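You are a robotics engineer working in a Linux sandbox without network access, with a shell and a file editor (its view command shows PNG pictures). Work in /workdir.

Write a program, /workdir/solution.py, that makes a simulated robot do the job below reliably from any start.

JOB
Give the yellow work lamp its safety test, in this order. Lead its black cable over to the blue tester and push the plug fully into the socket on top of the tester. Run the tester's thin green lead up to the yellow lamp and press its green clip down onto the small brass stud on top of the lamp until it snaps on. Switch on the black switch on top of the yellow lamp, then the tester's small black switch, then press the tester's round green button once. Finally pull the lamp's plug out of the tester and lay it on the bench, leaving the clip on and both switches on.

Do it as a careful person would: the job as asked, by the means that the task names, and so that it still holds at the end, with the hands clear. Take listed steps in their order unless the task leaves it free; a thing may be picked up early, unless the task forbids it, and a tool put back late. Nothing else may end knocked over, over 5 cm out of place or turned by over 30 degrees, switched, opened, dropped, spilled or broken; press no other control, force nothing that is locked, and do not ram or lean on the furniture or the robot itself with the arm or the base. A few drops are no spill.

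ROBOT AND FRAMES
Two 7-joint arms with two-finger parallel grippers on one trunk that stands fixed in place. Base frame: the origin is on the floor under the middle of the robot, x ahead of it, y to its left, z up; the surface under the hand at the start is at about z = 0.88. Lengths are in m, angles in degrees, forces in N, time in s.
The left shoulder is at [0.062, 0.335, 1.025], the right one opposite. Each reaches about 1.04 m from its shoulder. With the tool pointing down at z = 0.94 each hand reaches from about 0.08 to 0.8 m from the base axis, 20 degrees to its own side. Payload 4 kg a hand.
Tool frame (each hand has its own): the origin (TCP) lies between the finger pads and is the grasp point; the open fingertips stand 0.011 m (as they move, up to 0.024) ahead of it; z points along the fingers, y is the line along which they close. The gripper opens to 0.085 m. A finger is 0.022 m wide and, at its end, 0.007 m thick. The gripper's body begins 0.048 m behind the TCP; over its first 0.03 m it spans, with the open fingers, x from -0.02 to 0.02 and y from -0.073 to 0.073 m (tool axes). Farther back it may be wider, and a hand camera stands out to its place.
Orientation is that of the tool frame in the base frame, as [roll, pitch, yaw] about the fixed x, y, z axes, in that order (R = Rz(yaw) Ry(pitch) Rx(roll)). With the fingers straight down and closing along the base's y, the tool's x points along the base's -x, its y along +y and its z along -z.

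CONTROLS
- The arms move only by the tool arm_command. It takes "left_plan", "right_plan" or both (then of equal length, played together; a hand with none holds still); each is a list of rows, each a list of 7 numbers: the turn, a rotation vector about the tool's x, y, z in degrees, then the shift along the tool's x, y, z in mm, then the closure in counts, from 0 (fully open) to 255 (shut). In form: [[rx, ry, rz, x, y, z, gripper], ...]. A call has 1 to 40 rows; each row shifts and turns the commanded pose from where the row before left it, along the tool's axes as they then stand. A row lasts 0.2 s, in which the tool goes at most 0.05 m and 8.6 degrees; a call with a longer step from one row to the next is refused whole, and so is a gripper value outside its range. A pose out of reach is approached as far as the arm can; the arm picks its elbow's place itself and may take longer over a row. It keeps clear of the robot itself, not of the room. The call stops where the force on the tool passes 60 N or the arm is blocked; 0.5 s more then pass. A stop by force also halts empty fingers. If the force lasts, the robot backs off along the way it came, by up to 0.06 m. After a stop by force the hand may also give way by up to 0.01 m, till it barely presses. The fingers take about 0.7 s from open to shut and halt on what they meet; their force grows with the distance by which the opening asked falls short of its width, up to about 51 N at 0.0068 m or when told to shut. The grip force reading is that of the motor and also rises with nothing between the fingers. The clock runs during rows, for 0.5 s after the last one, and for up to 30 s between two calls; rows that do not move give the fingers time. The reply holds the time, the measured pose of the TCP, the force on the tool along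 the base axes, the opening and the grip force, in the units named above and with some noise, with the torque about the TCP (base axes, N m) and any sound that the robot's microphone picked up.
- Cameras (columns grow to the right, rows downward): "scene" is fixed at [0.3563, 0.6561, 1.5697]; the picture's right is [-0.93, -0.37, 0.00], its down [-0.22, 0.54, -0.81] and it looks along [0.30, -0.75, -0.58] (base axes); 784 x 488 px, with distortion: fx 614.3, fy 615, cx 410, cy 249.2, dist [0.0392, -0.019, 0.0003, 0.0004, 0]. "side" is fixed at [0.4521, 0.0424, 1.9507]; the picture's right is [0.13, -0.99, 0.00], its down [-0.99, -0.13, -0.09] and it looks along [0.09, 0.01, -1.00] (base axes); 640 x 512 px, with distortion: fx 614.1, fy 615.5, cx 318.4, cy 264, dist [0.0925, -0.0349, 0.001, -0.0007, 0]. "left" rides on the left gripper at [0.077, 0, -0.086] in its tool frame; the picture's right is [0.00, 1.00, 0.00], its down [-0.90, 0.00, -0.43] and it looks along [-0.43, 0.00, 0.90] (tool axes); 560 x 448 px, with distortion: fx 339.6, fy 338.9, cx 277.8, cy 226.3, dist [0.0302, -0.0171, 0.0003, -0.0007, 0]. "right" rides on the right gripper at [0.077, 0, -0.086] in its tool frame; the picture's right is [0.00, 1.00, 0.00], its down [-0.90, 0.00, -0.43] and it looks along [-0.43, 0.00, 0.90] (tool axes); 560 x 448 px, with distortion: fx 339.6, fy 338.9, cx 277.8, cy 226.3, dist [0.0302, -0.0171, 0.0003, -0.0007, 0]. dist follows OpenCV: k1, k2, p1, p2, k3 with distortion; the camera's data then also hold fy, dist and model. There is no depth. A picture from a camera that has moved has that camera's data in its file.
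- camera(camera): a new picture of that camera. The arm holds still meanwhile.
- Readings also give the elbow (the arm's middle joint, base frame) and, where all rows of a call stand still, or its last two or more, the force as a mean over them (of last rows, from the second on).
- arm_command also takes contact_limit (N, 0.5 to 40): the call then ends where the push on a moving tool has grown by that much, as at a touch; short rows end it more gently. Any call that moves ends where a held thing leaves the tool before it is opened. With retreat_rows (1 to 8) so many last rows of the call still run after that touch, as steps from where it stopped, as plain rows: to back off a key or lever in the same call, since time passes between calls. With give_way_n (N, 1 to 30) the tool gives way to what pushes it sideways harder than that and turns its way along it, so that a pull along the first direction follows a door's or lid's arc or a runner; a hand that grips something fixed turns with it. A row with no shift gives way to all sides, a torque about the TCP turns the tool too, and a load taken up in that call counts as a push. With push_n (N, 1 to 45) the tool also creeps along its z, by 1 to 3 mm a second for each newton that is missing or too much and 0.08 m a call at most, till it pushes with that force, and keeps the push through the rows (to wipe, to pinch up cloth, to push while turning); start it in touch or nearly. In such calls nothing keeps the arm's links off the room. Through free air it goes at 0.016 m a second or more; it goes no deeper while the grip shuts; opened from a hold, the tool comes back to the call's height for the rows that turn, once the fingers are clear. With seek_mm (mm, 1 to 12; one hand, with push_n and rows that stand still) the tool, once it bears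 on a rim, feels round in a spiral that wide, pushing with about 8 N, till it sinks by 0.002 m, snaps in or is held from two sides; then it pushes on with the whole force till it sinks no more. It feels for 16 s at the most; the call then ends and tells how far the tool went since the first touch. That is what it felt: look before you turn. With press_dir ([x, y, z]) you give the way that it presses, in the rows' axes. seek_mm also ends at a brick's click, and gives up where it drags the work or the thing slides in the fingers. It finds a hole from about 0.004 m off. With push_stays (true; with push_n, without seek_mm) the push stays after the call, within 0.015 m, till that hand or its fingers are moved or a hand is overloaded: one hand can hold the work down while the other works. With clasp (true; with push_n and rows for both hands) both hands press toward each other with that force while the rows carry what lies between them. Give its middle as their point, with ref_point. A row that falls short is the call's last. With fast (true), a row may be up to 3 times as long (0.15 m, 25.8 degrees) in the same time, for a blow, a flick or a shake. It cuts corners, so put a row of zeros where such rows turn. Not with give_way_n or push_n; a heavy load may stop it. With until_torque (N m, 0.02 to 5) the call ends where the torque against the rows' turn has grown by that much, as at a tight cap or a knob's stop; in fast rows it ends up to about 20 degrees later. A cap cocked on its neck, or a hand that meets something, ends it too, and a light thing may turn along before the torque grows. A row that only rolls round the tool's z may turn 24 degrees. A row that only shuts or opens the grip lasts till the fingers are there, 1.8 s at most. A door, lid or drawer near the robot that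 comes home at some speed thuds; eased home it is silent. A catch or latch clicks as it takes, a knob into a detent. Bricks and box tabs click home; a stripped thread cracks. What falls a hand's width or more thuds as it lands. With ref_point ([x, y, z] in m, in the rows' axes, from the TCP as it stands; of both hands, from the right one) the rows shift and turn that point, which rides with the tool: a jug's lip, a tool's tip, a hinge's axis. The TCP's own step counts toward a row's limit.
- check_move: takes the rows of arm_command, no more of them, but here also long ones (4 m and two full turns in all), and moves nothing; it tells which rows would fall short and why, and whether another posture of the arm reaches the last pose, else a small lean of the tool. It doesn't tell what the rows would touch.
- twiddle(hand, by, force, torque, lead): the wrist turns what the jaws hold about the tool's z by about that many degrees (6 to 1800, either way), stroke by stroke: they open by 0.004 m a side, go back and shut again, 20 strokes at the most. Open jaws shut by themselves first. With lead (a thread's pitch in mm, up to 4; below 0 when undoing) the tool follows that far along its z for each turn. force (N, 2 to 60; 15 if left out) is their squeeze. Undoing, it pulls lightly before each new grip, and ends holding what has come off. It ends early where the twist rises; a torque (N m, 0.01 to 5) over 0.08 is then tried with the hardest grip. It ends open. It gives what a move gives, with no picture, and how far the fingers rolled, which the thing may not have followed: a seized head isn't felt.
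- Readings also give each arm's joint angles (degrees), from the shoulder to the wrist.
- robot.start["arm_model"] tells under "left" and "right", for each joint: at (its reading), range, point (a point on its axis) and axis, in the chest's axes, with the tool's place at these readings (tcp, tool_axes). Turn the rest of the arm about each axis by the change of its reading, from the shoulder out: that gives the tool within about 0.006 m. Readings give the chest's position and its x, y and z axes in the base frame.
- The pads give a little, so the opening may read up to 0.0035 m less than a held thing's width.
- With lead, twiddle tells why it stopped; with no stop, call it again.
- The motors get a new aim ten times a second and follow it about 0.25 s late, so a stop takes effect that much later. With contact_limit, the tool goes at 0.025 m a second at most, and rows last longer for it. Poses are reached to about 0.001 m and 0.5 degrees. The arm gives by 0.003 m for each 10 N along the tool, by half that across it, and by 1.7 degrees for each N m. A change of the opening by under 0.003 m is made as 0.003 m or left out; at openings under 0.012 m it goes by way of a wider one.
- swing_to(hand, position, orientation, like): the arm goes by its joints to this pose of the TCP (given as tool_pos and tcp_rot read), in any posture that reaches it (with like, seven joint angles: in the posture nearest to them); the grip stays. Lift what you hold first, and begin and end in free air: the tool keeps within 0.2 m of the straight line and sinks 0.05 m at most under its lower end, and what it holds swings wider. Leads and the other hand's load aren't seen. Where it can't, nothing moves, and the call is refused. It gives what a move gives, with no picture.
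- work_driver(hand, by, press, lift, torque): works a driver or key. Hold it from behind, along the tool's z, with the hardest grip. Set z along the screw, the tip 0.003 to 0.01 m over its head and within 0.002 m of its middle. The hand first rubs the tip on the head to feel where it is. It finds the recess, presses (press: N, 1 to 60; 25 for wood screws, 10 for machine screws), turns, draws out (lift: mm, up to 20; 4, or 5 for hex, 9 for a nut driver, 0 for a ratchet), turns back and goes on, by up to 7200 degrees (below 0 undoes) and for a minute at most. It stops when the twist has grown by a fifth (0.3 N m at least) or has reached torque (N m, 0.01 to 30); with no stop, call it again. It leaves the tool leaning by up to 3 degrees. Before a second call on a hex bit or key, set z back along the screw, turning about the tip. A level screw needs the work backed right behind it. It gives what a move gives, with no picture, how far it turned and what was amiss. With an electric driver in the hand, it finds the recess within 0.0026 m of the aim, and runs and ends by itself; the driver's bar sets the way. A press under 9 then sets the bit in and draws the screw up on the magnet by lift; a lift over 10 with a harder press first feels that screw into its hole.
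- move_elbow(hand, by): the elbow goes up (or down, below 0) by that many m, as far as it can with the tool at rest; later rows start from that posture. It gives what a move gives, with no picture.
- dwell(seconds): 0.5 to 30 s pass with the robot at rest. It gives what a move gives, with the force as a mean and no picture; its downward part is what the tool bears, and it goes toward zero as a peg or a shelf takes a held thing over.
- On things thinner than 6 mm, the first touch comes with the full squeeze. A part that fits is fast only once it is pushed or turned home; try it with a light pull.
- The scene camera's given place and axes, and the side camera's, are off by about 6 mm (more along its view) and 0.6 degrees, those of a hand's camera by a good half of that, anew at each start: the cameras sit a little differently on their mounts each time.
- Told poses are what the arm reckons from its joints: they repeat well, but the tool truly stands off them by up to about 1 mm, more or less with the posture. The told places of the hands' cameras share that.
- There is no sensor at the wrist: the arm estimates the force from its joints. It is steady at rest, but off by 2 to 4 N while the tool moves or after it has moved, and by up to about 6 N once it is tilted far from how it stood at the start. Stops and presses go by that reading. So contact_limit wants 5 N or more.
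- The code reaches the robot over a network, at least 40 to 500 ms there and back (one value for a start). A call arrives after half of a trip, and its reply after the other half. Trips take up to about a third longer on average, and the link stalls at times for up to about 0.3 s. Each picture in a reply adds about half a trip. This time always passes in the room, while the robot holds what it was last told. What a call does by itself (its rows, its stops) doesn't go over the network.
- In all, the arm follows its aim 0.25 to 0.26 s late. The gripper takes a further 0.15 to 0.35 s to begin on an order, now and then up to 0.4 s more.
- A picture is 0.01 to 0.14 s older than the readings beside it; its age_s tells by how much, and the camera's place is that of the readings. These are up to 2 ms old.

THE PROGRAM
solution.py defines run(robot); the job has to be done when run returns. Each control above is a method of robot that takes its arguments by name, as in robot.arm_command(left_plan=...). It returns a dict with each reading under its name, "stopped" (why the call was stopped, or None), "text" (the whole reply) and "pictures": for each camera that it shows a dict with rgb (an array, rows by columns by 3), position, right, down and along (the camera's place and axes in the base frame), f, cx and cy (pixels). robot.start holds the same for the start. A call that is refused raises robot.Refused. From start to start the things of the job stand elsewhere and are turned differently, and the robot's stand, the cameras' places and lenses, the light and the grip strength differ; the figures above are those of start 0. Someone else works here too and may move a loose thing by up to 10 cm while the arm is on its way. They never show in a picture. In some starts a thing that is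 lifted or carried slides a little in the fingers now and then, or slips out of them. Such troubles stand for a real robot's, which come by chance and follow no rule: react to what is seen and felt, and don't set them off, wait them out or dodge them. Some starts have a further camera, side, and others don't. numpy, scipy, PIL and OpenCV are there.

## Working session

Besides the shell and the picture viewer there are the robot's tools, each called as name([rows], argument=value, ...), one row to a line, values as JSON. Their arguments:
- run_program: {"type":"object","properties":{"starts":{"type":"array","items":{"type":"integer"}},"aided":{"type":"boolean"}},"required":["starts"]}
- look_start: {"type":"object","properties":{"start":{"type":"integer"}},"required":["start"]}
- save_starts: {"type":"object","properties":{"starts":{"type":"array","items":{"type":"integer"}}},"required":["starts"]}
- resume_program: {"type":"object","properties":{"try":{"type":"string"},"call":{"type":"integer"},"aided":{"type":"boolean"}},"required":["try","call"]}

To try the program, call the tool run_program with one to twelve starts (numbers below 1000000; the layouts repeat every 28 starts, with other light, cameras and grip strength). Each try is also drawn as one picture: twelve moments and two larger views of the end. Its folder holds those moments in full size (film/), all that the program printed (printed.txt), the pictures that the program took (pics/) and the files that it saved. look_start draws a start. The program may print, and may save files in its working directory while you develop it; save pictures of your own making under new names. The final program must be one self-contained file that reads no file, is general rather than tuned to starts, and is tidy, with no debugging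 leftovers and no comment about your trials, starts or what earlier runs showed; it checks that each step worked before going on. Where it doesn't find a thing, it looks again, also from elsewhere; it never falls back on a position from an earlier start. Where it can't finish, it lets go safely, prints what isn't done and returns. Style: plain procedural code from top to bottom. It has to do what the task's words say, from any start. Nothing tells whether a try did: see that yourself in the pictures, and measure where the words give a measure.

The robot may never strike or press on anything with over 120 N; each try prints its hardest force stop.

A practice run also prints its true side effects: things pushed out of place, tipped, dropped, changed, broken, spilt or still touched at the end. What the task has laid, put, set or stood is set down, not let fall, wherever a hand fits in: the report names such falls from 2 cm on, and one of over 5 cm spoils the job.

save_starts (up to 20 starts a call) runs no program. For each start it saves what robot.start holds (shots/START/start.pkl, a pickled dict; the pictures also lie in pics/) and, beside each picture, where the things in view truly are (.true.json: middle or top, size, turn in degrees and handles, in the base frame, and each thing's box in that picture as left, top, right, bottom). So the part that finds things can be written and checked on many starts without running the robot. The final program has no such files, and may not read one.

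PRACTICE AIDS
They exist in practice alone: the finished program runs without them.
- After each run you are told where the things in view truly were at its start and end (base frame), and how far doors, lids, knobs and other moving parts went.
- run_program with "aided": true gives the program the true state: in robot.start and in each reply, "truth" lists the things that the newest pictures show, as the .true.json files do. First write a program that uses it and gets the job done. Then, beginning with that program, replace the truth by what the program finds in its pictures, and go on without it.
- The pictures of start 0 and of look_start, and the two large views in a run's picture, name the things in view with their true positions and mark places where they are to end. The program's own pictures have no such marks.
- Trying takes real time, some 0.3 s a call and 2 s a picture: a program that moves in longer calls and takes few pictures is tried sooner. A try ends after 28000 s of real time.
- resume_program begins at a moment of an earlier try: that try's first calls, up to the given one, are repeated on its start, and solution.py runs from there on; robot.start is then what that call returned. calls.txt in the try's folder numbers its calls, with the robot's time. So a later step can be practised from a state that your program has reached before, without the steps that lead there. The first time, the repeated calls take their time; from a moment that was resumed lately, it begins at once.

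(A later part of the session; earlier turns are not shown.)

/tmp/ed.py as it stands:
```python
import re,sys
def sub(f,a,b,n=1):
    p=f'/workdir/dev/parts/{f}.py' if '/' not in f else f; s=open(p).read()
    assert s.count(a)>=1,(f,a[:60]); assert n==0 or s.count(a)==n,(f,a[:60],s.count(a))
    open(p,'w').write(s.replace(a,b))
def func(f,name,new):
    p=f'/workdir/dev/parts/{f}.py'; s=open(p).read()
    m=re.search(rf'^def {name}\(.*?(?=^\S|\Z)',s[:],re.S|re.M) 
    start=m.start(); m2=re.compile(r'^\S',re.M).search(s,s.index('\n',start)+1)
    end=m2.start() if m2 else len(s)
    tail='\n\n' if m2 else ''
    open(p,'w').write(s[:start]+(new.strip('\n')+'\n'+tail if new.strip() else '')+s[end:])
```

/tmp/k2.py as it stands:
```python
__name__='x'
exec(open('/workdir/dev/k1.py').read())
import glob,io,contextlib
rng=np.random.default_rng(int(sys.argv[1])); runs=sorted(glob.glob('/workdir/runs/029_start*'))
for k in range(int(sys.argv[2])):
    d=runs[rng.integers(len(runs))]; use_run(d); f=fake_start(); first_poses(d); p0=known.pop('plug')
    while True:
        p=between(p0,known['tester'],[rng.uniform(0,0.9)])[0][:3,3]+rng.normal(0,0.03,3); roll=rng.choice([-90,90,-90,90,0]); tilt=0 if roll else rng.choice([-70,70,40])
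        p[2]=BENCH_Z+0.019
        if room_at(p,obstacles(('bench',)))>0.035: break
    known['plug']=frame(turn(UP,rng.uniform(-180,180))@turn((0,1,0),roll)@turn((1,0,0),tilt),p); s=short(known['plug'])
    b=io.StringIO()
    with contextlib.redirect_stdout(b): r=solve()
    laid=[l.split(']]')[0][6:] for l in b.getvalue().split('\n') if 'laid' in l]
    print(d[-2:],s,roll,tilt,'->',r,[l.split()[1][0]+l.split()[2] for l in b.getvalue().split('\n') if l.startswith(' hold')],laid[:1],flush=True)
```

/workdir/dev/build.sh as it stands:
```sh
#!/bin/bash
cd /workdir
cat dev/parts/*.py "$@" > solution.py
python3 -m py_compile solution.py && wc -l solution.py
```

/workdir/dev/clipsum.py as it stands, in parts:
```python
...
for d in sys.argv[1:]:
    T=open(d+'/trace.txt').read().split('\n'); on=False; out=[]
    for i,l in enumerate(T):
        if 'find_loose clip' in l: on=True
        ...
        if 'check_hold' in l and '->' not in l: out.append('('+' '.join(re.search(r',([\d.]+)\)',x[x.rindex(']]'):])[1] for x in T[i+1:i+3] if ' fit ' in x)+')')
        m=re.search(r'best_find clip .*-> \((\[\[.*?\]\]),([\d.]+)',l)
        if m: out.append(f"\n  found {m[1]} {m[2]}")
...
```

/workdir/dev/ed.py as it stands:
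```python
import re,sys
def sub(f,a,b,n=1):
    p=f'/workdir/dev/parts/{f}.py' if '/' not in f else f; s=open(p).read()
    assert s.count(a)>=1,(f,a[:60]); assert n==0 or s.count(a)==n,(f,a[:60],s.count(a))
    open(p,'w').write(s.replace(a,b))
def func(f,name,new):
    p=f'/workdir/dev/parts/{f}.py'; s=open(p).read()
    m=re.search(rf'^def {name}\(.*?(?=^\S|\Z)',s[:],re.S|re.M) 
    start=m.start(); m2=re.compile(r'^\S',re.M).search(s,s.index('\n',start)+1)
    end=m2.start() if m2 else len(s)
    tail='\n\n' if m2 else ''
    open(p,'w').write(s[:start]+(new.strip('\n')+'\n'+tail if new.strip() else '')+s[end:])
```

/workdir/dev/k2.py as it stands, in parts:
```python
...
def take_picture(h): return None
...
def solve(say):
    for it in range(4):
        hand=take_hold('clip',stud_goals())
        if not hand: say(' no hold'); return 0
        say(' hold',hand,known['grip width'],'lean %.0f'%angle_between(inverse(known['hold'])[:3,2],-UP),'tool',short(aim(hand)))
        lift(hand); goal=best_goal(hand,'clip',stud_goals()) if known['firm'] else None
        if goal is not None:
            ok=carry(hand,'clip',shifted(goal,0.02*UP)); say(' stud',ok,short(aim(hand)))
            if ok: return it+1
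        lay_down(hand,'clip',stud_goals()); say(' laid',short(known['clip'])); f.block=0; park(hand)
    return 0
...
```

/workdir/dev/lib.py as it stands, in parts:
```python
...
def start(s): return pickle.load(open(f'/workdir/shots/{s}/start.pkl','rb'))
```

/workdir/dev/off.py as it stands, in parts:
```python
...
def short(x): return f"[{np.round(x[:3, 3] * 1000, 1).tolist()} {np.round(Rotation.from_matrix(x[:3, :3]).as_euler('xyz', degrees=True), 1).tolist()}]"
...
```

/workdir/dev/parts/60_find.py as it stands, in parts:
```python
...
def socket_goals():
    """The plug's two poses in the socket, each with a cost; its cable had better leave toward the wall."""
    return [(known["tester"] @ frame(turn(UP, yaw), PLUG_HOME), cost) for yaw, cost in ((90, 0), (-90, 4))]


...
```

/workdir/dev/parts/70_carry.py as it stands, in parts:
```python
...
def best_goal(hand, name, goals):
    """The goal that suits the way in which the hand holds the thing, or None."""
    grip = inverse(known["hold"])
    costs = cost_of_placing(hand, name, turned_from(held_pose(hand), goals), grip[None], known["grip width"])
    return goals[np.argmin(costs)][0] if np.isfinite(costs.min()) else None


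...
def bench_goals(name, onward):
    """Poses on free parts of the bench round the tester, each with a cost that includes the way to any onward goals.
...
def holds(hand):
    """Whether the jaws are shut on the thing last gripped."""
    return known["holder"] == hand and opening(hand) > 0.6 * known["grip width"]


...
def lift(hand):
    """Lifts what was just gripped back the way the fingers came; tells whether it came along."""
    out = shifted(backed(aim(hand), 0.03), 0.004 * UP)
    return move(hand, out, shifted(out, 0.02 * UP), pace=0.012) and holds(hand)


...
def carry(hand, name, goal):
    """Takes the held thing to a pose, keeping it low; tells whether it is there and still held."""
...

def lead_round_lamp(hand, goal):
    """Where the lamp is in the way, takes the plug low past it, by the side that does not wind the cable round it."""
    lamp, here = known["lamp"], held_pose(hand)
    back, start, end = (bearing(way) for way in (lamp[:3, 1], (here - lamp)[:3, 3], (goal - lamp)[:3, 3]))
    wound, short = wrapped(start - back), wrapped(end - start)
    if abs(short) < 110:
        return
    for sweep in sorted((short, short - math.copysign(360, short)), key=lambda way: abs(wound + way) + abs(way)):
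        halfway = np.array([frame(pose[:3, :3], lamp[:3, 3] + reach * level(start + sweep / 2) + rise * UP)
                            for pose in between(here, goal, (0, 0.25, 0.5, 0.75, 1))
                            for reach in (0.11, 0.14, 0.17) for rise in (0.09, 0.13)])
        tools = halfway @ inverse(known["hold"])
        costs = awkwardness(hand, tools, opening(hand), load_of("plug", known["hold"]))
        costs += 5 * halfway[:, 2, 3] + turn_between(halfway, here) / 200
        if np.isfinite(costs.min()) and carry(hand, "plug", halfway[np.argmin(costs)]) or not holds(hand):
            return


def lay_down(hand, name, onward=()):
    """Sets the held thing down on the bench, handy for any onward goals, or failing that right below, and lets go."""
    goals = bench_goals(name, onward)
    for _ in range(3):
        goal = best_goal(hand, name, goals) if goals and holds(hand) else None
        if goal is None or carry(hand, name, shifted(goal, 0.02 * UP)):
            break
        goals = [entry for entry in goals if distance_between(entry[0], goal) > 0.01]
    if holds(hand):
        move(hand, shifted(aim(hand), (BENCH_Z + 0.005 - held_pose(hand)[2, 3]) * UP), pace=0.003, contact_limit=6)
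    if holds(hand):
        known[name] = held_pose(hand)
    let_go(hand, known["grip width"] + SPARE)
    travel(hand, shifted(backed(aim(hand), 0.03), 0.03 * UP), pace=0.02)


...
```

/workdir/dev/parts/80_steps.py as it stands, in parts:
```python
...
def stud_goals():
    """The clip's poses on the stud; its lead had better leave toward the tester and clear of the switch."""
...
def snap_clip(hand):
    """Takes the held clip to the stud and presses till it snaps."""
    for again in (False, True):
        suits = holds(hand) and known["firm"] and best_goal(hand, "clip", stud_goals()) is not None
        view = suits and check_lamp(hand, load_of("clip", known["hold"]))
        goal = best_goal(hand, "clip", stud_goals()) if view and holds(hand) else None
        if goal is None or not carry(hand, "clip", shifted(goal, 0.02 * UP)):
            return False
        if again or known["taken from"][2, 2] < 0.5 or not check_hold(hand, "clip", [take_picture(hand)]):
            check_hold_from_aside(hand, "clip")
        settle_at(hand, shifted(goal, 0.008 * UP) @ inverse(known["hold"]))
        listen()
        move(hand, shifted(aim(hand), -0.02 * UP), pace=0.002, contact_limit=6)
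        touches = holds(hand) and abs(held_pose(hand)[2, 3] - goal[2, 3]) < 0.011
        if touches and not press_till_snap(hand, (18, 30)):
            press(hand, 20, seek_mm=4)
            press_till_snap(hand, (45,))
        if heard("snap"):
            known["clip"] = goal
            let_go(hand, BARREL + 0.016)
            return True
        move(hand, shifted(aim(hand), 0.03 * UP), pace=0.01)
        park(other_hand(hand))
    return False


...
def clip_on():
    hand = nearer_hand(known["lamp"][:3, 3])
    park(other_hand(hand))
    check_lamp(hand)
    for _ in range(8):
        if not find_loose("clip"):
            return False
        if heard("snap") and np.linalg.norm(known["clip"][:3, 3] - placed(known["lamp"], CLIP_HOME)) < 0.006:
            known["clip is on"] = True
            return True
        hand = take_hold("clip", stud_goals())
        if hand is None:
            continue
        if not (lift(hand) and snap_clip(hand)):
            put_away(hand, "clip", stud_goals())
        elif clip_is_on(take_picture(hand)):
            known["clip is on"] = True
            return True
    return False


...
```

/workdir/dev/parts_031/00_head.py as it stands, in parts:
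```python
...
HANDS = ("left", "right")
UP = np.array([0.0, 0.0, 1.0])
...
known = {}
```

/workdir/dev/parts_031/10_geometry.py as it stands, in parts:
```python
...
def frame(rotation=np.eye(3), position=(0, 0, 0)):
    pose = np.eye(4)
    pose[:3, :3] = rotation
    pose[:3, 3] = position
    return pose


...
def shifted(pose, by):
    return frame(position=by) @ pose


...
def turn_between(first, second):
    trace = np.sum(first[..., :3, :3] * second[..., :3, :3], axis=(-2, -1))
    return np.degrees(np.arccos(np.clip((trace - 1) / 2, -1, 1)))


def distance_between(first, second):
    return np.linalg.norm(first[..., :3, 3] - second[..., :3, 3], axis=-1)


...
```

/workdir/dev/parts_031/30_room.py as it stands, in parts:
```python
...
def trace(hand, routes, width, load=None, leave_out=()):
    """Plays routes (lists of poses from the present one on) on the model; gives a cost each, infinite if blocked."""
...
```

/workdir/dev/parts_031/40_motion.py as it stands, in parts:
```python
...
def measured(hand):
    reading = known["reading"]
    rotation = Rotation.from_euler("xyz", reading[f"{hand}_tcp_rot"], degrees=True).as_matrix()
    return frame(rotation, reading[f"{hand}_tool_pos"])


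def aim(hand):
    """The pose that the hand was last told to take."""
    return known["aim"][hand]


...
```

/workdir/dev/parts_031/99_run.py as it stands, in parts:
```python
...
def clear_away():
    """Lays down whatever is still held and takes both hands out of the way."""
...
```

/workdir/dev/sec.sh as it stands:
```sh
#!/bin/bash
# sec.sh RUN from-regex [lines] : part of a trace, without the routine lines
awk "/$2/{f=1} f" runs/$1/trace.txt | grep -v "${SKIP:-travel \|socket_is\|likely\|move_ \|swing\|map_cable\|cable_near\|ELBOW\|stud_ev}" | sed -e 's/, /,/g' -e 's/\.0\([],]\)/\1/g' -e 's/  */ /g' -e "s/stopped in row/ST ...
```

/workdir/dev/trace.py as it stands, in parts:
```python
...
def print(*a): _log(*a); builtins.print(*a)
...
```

```bash
cd /workdir; cat > /tmp/e4.py <<'EOF'
exec(open('/workdir/dev/ed.py').read())
sub('70_carry', '''def lead_round_lamp(hand, goal):''', '''def carry_over(hand, name, goals):
    """Takes the held thing just over the best of the goals that there is a way to; gives that goal, or None."""
    for _ in range(4):
        goal = best_goal(hand, name, goals) if goals and holds(hand) else None
        if goal is None or carry(hand, name, shifted(goal, 0.02 * UP)):
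            return goal
        goals = [(pose, cost) for pose, cost in goals
                 if distance_between(pose, goal) > 0.01 or turn_between(pose, goal) > 50]
    return None


def lead_round_lamp(hand, goal):''')
sub('70_carry', '''    goals = bench_goals(name, onward)
    for _ in range(3):
        goal = best_goal(hand, name, goals) if goals and holds(hand) else None
        if goal is None or carry(hand, name, shifted(goal, 0.02 * UP)):
            break
        goals = [entry for entry in goals if distance_between(entry[0], goal) > 0.01]
    if holds(hand):
''', '''    if holds(hand):
        carry_over(hand, name, bench_goals(name, onward))
    if holds(hand):
''')
sub('80_steps', '''        goal = best_goal(hand, "clip", stud_goals()) if view and holds(hand) else None
        if goal is None or not carry(hand, "clip", shifted(goal, 0.02 * UP)):
            return False
''', '''        goal = carry_over(hand, "clip", stud_goals()) if view else None
        if goal is None:
            return False
''')
sub('80_steps', '''        if not (lift(hand) and snap_clip(hand)):
            put_away''', '''        gripped_at = aim(hand)
        if not (lift(hand) and snap_clip(hand)):
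            known["tried"].append((hand, gripped_at))
            put_away''')
s=open('/workdir/dev/k2.py').read()
s=s.replace("""        lift(hand); goal=best_goal(hand,'clip',stud_goals()) if known['firm'] else None
        if goal is not None:
            ok=carry(hand,'clip',shifted(goal,0.02*UP)); say(' stud',ok,short(aim(hand)))
            if ok: return it+1
""","""        at=aim(hand); lift(hand); goal=carry_over(hand,'clip',stud_goals()) if known['firm'] else None
        if goal is not None: say(' stud',short(aim(hand))); return it+1
        known['tried'].append((hand,at))
""")
open('/workdir/dev/k2.py','w').write(s)
EOF
python3 /tmp/e4.py; V=1 P="[489.7, 120.4, 891.3],[-96.0, 75.4, 32.0]" python3 dev/k2.py 1 031_start91; cat dev/mkres.py; cat dev/x_exp.py
```

```text
031_start91 1 [[489.7, 120.4, 891.3] [-96.0, 75.4, 32.0]] room 0.093 
 hold right 0.0222 lean 50 tool [[478.5, 134.8, 907.3] [180.0, 41.5, 127.8]]
 stud [[509.2, 263.2, 1108.8] [180.0, -50.0, 84.5]]
"""python3 dev/mkres.py RUN CALL > dev/x_state.py : state for a resume at a call where the plug is held (or not)"""
import sys,re,pickle,numpy as np
from scipy.spatial.transform import Rotation
d='/workdir/runs/'+sys.argv[1]; call=int(sys.argv[2])
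K=pickle.load(open(d+'/views.pkl','rb'))['known']
L=open(d+'/trace.txt',errors='ignore').read().split('\n')
end=next(i for i,l in enumerate(L) if re.search(rf'#{call} ',l))
def pose(s):
    p,r=eval(s.replace('] [','], [')); T=np.eye(4); T[:3,3]=np.array(p)/1000; T[:3,:3]=Rotation.from_euler('xyz',r,degrees=True).as_matrix(); return T
S={k:K[k] for k in ('model','chest','tester','other lamp','mount error','gain','fixed cameras','lamp') if k in K}
for l in L[:end+2]:
    m=re.search(r'close_on (\w+) (\w+) (\[\[.*\]\]) (\S+)',l)
    if m: S.update({'holder':m.group(1),'held':m.group(2),'hold':np.linalg.inv(pose(m.group(3))),'grip width':float(m.group(4)),'firm':float(m.group(4))>0.02})
    m=re.search(r'pic .*lamp \[([^\]]*)\] y(\S+)',l)
    if m:
        T=np.eye(4); T[:3,3]=eval(m.group(1)); T[2,3]=0.88; T[:3,:3]=Rotation.from_euler('z',float(m.group(2)),degrees=True).as_matrix(); S['lamp']=T
def R(x):
    if isinstance(x,np.ndarray): return f'np.array({np.round(x,6).tolist()}, np.{x.dtype})'
    if isinstance(x,dict): return '{'+', '.join(f'{k!r}: {R(v)}' for k,v in x.items())+'}'
    return repr(x)
print('\n\nSTATE = '+R(S))
print('''
def begin(robot):
    known.clear()
    known.update({"robot": robot, "reading": robot.start, "random": np.random.default_rng(0), "sounds": [], "tried": [], "clip is on": False, "cable": np.zeros((0, 3))})
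    known.update(STATE)
    known["closure"] = {h: 255 if h == known.get("holder") else 0 for h in HANDS}
    known["aim"] = {hand: measured(hand) for hand in HANDS}
    known["taken from"] = held_pose(known["holder"])
''')

def trail_cable(hand, goal):
    side = known["tester"][:3, 1]
    beside = shifted(goal, 0.11 * side + 0.012 * UP)
    carry(hand, "plug", beside)
    take_picture("scene"); take_picture(hand)
    way = [shifted(goal, 0.075 * side + 0.024 * UP), shifted(goal, 0.024 * UP)]
    move(hand, *[pose @ inverse(known["hold"]) for pose in way], pace=0.01)
    take_picture("scene"); take_picture(hand)

def run(robot):
    begin(robot)
    hand = known["holder"]
    goal = best_goal(hand, "plug", socket_goals())
    lift(hand)
    trail_cable(hand, goal)
    closing = measured(hand)[:3, 1]
    side = look_at(other_hand(hand), held_pose(hand)[:3, 3], 0.24, lambda ways: 4 * (1 - np.abs(ways @ closing)))
    check_hold(hand, "plug", [view for view in (take_picture(hand), side) if view])
    settle_at(hand, shifted(goal, 0.024 * UP) @ inverse(known["hold"]))
    push_plug_home(hand)
    print("snap", heard("snap"))
    take_picture(hand); take_picture("scene")
```

```bash
cd /workdir; cat > dev/mkres2.py <<'EOF'
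"""python3 dev/mkres2.py RUN:CALL ... > dev/x_state.py : resume clip_on with empty hands"""
import sys,re,pickle,subprocess,numpy as np
print('\n\nSTATES = {}')
for a in sys.argv[1:]:
    r,c=a.split(':'); out=subprocess.run(['python3','/workdir/dev/mkres.py',r,c],capture_output=True,text=True).stdout
    L=open(f'/workdir/runs/{r}/trace.txt').read().split('\n'); end=next(i for i,l in enumerate(L) if re.search(rf'#{c} ',l))
    clip=next(re.search(r'clip (\[[^]]*\]) y',l)[1] for l in L[end:] if re.search(r'pic .*clip \[',l))
    print(f'STATES[{L[end].split()[0]}] = ',re.search(r'STATE = (.*)',out)[1],',',clip)
print('''
def run(robot):
    state, clip = STATES[min(STATES, key=lambda t: abs(t - robot.start["time_s"]))]
    known.clear()
    known.update({"robot": robot, "reading": robot.start, "random": np.random.default_rng(0), "sounds": [], "tried": [], "clip is on": False, "cable": np.zeros((0, 3))})
    known.update(state); known["holder"] = None
    known["closure"] = dict.fromkeys(HANDS, 0)
    known["aim"] = {hand: measured(hand) for hand in HANDS}
    known["plug"] = socket_goals()[0][0]; known["clip"] = frame(position=clip)
    print("clip_on", clip_on())
    take_picture("scene")
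    clear_away()
''')
EOF
for s in 78 82 84; do grep -n -B8 "put_away -> " runs/032_start$s/trace.txt | grep arm_c | head -1 | cut -c1-60; done; grep "#115 " runs/032_start80/trace.txt | cut -c1-60;  grep "#114 " runs/032_start80/trace.txt | cut -c1-60
```

```text
466- 502.7      #222 arm_c LR 4  [420.4, 360.6, 1269.7] [180
 256.6      #115 move_ L 0  [537.2, 263.7, 1006.1] [-179.8, 
 255.3      #114 arm_c L 16  [536.8, 263.1, 1006.2] [-179.9,
```

```bash
cd /workdir; for s in 78 82 84; do awk '/put_away/{f=1} f&&/find_lamp \(/{print p; exit} /arm_c/{p=$0}' runs/032_start$s/trace.txt | cut -c1-70; done
```

```text
 182.9      #97 arm_c LR 4  [420.6, 360.1, 1269.4] [-179.9, -35.3, -0.
 183.0      #82 arm_c LR 4  [421.8, 361.2, 1269.9] [-180.0, -34.8, 0.0
 183.3      #86 arm_c LR 4  [421.0, 360.5, 1270.9] [179.8, -34.9, -0.1
```

```bash
cd /workdir; python3 dev/mkres2.py 032_start80:115 032_start78:97 032_start82:82 032_start84:86 > dev/x_state.py; grep -o "^STATES\[[0-9.]*\]" dev/x_state.py; dev/build.sh dev/x_state.py dev/trace.py
```

```text
STATES[256.6]
STATES[182.9]
STATES[183.0]
STATES[183.3]
2080 solution.py
```

resume_program(try="032_start80", call=115, aided=true)

```text
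start 80: the program ran to its end; ended at 565 s after 133 calls; force stops 0; side effects: none; picture: runs/033_start80/film.png
truly, at the start (base frame, m): yellow task lamp plug middle [0.875, -0.052, 0.902], turned -24.0 degrees; test outlet on top of the appliance tester middle [0.6, -0.195, 0.958], turned 90.0 degrees; yellow task lamp middle [0.664, 0.236, 0.967], turned 126.0 degrees; yellow task lamp switch middle [0.668, 0.239, 1.06], turned to -0.0 degrees (shut 0.0, open 60.0); appliance tester power switch middle [0.565, -0.035, 0.95], turned to -0.0 degrees (shut 0.0, open 60.0); appliance tester test button middle [0.57, -0.09, 0.944], slid to -0.0 (shut 0.0, open 0.004); voltage pen switch middle [0.417, -0.333, 0.908], turned to -0.0 degrees (shut 0.0, open 60.0); voltage pen middle [0.407, -0.385, 0.891], turned 170.0 degrees; heat gun dial middle [0.505, -0.6, 1.095], turned to 0.0 degrees (shut 0.0, open 120.0); earth test lead middle [0.459, -0.034, 0.883]; electrician bench second drawer middle [0.526, -0.312, 0.762], slid to 0.0 (shut 0.0, open 0.34); white flex offcut middle [0.382, 0.025, 0.883]; green earth clip middle [0.52, 0.12, 0.897], turned -90.0 degrees; heat gun lead middle [0.762, -0.528, 1.041]
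truly, at the end (base frame, m): yellow task lamp plug middle [0.6, -0.195, 0.979], turned 90.0 degrees; test outlet on top of the appliance tester middle [0.6, -0.195, 0.958], turned 90.0 degrees; yellow task lamp middle [0.663, 0.236, 0.967], turned 126.0 degrees; yellow task lamp switch middle [0.667, 0.239, 1.06], turned to -0.0 degrees (shut 0.0, open 60.0); appliance tester power switch middle [0.565, -0.035, 0.95], turned to -0.0 degrees (shut 0.0, open 60.0); appliance tester test button middle [0.57, -0.09, 0.944], slid to -0.0 (shut 0.0, open 0.004); heat gun dial middle [0.505, -0.6, 1.095], turned to 0.0 degrees (shut 0.0, open 120.0); green earth clip middle [0.64, 0.269, 1.071], turned -63.0 degrees; red task lamp switch middle [0.645, 0.43, 1.06], turned to -0.0 degrees (shut 0.0, open 60.0); voltage pen switch middle [0.417, -0.333, 0.908], turned to -0.0 degrees (shut 0.0, open 60.0); voltage pen middle [0.407, -0.385, 0.891], turned 170.0 degrees; red task lamp middle [0.65, 0.43, 0.967], turned -90.0 degrees; ceiling rose middle [0.76, 0.31, 1.467], turned -89.0 degrees; ceiling rose middle [0.76, 0.41, 1.467], turned -89.0 degrees; cross screwdriver middle [0.753, -0.25, 1.465], turned -92.0 degrees; ceiling rose middle [0.76, 0.21, 1.467], turned -88.0 degrees
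truly, parts that move: yellow task lamp switch turns from 0 (shut) to 60 (open) degrees: -0 at the start, -0 to -0 on the way, -0 at the end; appliance tester power switch turns from 0 (shut) to 60 (open) degrees: -0 at the start, -0 to -0 on the way, -0 at the end; appliance tester test button slides from 0 (shut) to 4 (open) mm: -0 at the start, -0 to -0 on the way, -0 at the end; voltage pen switch turns from 0 (shut) to 60 (open) degrees: -0 at the start, -0 to -0 on the way, -0 at the end; heat gun dial turns from 0 (shut) to 120 (open) degrees: 0 at the start, 0 to 0 on the way, 0 at the end; electrician bench second drawer slides from 0 (shut) to 340 (open) mm: 0 at the start, 0 to 0 on the way, 0 at the end; red task lamp switch turns from 0 (shut) to 60 (open) degrees: -0 at the start, -0 to -0 on the way, -0 at the end; electrician bench first drawer slides from 0 (shut) to 340 (open) mm: 0 at the start, 0 to 0 on the way, 0 at the end
clip_on True
```

```bash
cd /workdir; python3 - <<'EOF'
s=open('dev/clipsum.py').read()
s=s.replace("T=open(d+'/trace.txt').read().split('\\n'); on=False","T=open(d+'/trace.txt').read().split('\\n'); on=False")
s=s.replace("        m=re.search(r'best_find clip","""        if 'contact_limit\\': 6' in l and 'STOP' not in l and any('check_hold' in x for x in T[i-6:i]):
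            t=[re.search(r'clip (\\[[^]]*\\]) y\\S+ (t\\d+)',x) for x in T[i-12:i] if ' pic ' in x]; out+=[m[1].replace(' ','')+m[2] for m in t[-1:] if m]
        m=re.search(r'best_find clip""")
open('dev/clipsum.py','w').write(s)
EOF
python3 dev/clipsum.py runs/033*; W=200 dev/sec.sh 033_start80 "snap_clip" 300 | grep -A26 "check_lamp .*arr" | cut -c1-190 | tail -60 | sed -e 's/plug \[0.6,-0.195,0.979\] y90.0 t0 //'
```

```text
runs/033_start80 
  found [[619.3, 181.0, 891.3] [-63.5, 84.5, -75.8]] 0.782 
   292.1 grip r [92.2, -1.0, 114.9] 0.003 w0.0/0.025 False 
  found [[617.2, 179.9, 890.8] [166.5, 86.9, 141.3]] 0.859 
   327.7 grip l [-87.0, -0.5, -80.7] 0.003 w0.0/0.025 False 
  found [[617.3, 180.0, 891.6] [127.8, 84.1, 102.0]] 0.836 
   366.3 grip l [86.4, 0.3, 95.3] 0.003 w0.0/0.025 False 
  found [[617.4, 180.1, 891.6] [144.8, 87.0, 119.7]] 0.842 
   405.9 grip r [87.7, 0.8, 108.3] 0.003 w0.0027 True snap:False 
  found [[479.0, 132.6, 890.1] [-131.3, 82.5, 133.5]] 0.821 
   480.1 grip l [180.0, -50.0, 5.6] 0.022 w0.0203/0.0449 False 
  found [[479.6, 131.4, 889.4] [-95.2, 69.9, 165.3]] 0.722 
   515.8 grip l [180.0, 40.0, -160.0] 0.022 w0.0211 True (0.509 0.597) [0.639,0.269,1.09]t3 18* snap:True
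 522.8 check_lamp left arr(2,4)
 526.3 #114 arm_c L 10 [624.7,215.7,1163.9] [179.9,-19.6,30.1] F [1.6,0.6,-1.5] w 0.0211 
 526.3 #115 pic left lamp [0.664,0.236,0.967] y126.0 t0 clip [0.634,0.221,1.14] y-174.0 t62
 526.3 fit (v115) [[662.9,236.8,880] [0,-0,125.7]] (8,5,3..4) -> ([[662.7,236.1,879.9] [-0,-0,125.6]],0.800)
 526.3 fit (v115) [[662.9,236.8,880] [0,-0,125.7]] -> ([[662.7,236.1,879.9] [-0,-0,125.6]],0.803)
 526.3 check_lamp -> v115 cpu 0.7
 526.3 best_goal left clip (([[639.5,268.6,1070.9] [0,0,90]],1.193),([[639.5,268.6,1070.9] [0,0,110]],1.670),([[639.5,268.6,1070.9] [0,0,130]],2.226)..18) -> [[639.5,268.6,1070.9] [0,0,-70]]
 531.5 #116 arm_c L 18 [628.8,281.2,1111.1] [-179.7,39.6,130.4] F [3.1,2.4,-1] w 0.0211 
 537.1 #117 arm_c R 19 [510,196.2,1198.4] [-179.6,-59.9,29.7] F [-0.8,-1.9,-2.6] w 0.085 
 538.9 #119 pic right lamp [0.664,0.236,0.967] y126.0 t0 clip [0.639,0.269,1.089] y-62.0 t3
 538.9 #120 pic left lamp [0.664,0.236,0.967] y126.0 t0 clip [0.639,0.269,1.09] y-62.0 t3
 538.9 check_hold left clip (v120,v119)
 538.9 fit (v120,v119) [[628.9,280.6,1111] [-179.7,39.6,130.3]] (10,6,3..4) -> ([[629.3,279.9,1110.3] [-179.6,39.3,130.4]],0.509)
 538.9 fit (v120,v119) [[628.9,280.6,1111] [-179.7,39.6,130.3]] -> ([[630.5,278.3,1109.9] [-179.5,37.9,130.5]],0.597)
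 538.9 check_hold -> True
 540.9 #121 arm_c L 2 [628.4,281.6,1100] [179.9,40.3,130] F [1.7,2.4,-0.6] w 0.0211 
 542.0 #122 arm_c L 2 [628.7,280.7,1099.8] [179.9,40.3,130.1] F [1.6,2.4,-0.5] w 0.0211 
 543.2 #123 arm_c L 2 [629.5,280.8,1100.2] [180,40.3,130.1] F [2.3,2.8,-0.7] w 0.0211 
 545.4 #124 arm_c L 12 {'contact_limit': 6} [629.5,280.6,1093.8] [179.8,40.6,130] F [3.2,3.1,1] w 0.0211 ['STOP 7 (left hand): the force on the tool changed ']
 547.5 #125 arm_c L 7 {'push_n': 18} [629.8,280.5,1092.6] [179.7,41.2,129.8] F [1.9,2.3,18.4] w 0.0211 ['heard: snap']
 549.2 #126 arm_c L 5 {'push_n': 2} [630,280.5,1092.7] [-180,40.5,130.1] F [2.6,2.3,2.8] w 0.0211 
 550.6 #127 arm_c L 1 [629.9,280.3,1091.6] [179.7,40,129.9] F [2.9,1.4,-0.8] w 0.0382 
 552.5 #128 arm_c L 6 [610.6,302.6,1141.1] [179.7,40,129.9] F [3.8,1.8,-1.4] w 0.0382 
 552.5 snap_clip -> True cpu 2.1
 552.5 #129 pic left lamp [0.663,0.236,0.967] y126.0 t0 clip [0.64,0.269,1.071] y-63.0 t0
 552.5 fit (v129) [[639.5,268.6,1070.9] [0,0,-70]] (12,8,5..5) -> ([[640.4,267.3,1070.4] [0,0.3,-60.5]],0.908)
 552.5 clip_is_on v129 -> True
```

```bash
cd /workdir; ls; ls dev dev/parts; wc -l dev/parts/*; ls runs | tail -20
```

```text
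__pycache__
dev
pics
runs
shots
solution.py
start0
dev:
base.py
build.sh
cf.py
clipsum.py
dbg.py
ed.py
fake.py
feval.py
fset.py
geo.py
grips.py
k1.py
k2.py
lg.sh
lib.py
mkres.py
mkres2.py
model0.py
mont.py
mv.py
off.py
parts
parts_013
parts_016
parts_017
parts_029
parts_031
pm.py
pushes.py
res.sh
rv.py
sec.sh
summ.py
t_ik.py
trace.py
x_base.py
x_collect.py
x_drop.py
x_exp.py
x_film.py
x_mech.py
x_pull.py
x_push.py
x_state.py
x_tog.py

dev/parts:
00_head.py
10_geometry.py
20_arm.py
30_room.py
40_motion.py
50_camera.py
55_vision.py
60_find.py
70_carry.py
80_steps.py
99_run.py
   69 dev/parts/00_head.py
   97 dev/parts/10_geometry.py
   95 dev/parts/20_arm.py
  120 dev/parts/30_room.py
  221 dev/parts/40_motion.py
   82 dev/parts/50_camera.py
  185 dev/parts/55_vision.py
  369 dev/parts/60_find.py
  355 dev/parts/70_carry.py
  325 dev/parts/80_steps.py
   63 dev/parts/99_run.py
 1981 total
031_start66
031_start68
031_start69
031_start70
031_start73
031_start74
031_start91
032_start77
032_start78
032_start79
032_start80
032_start81
032_start82
032_start83
032_start84
032_start85
032_start86
032_start88
032_start98
033_start80
```

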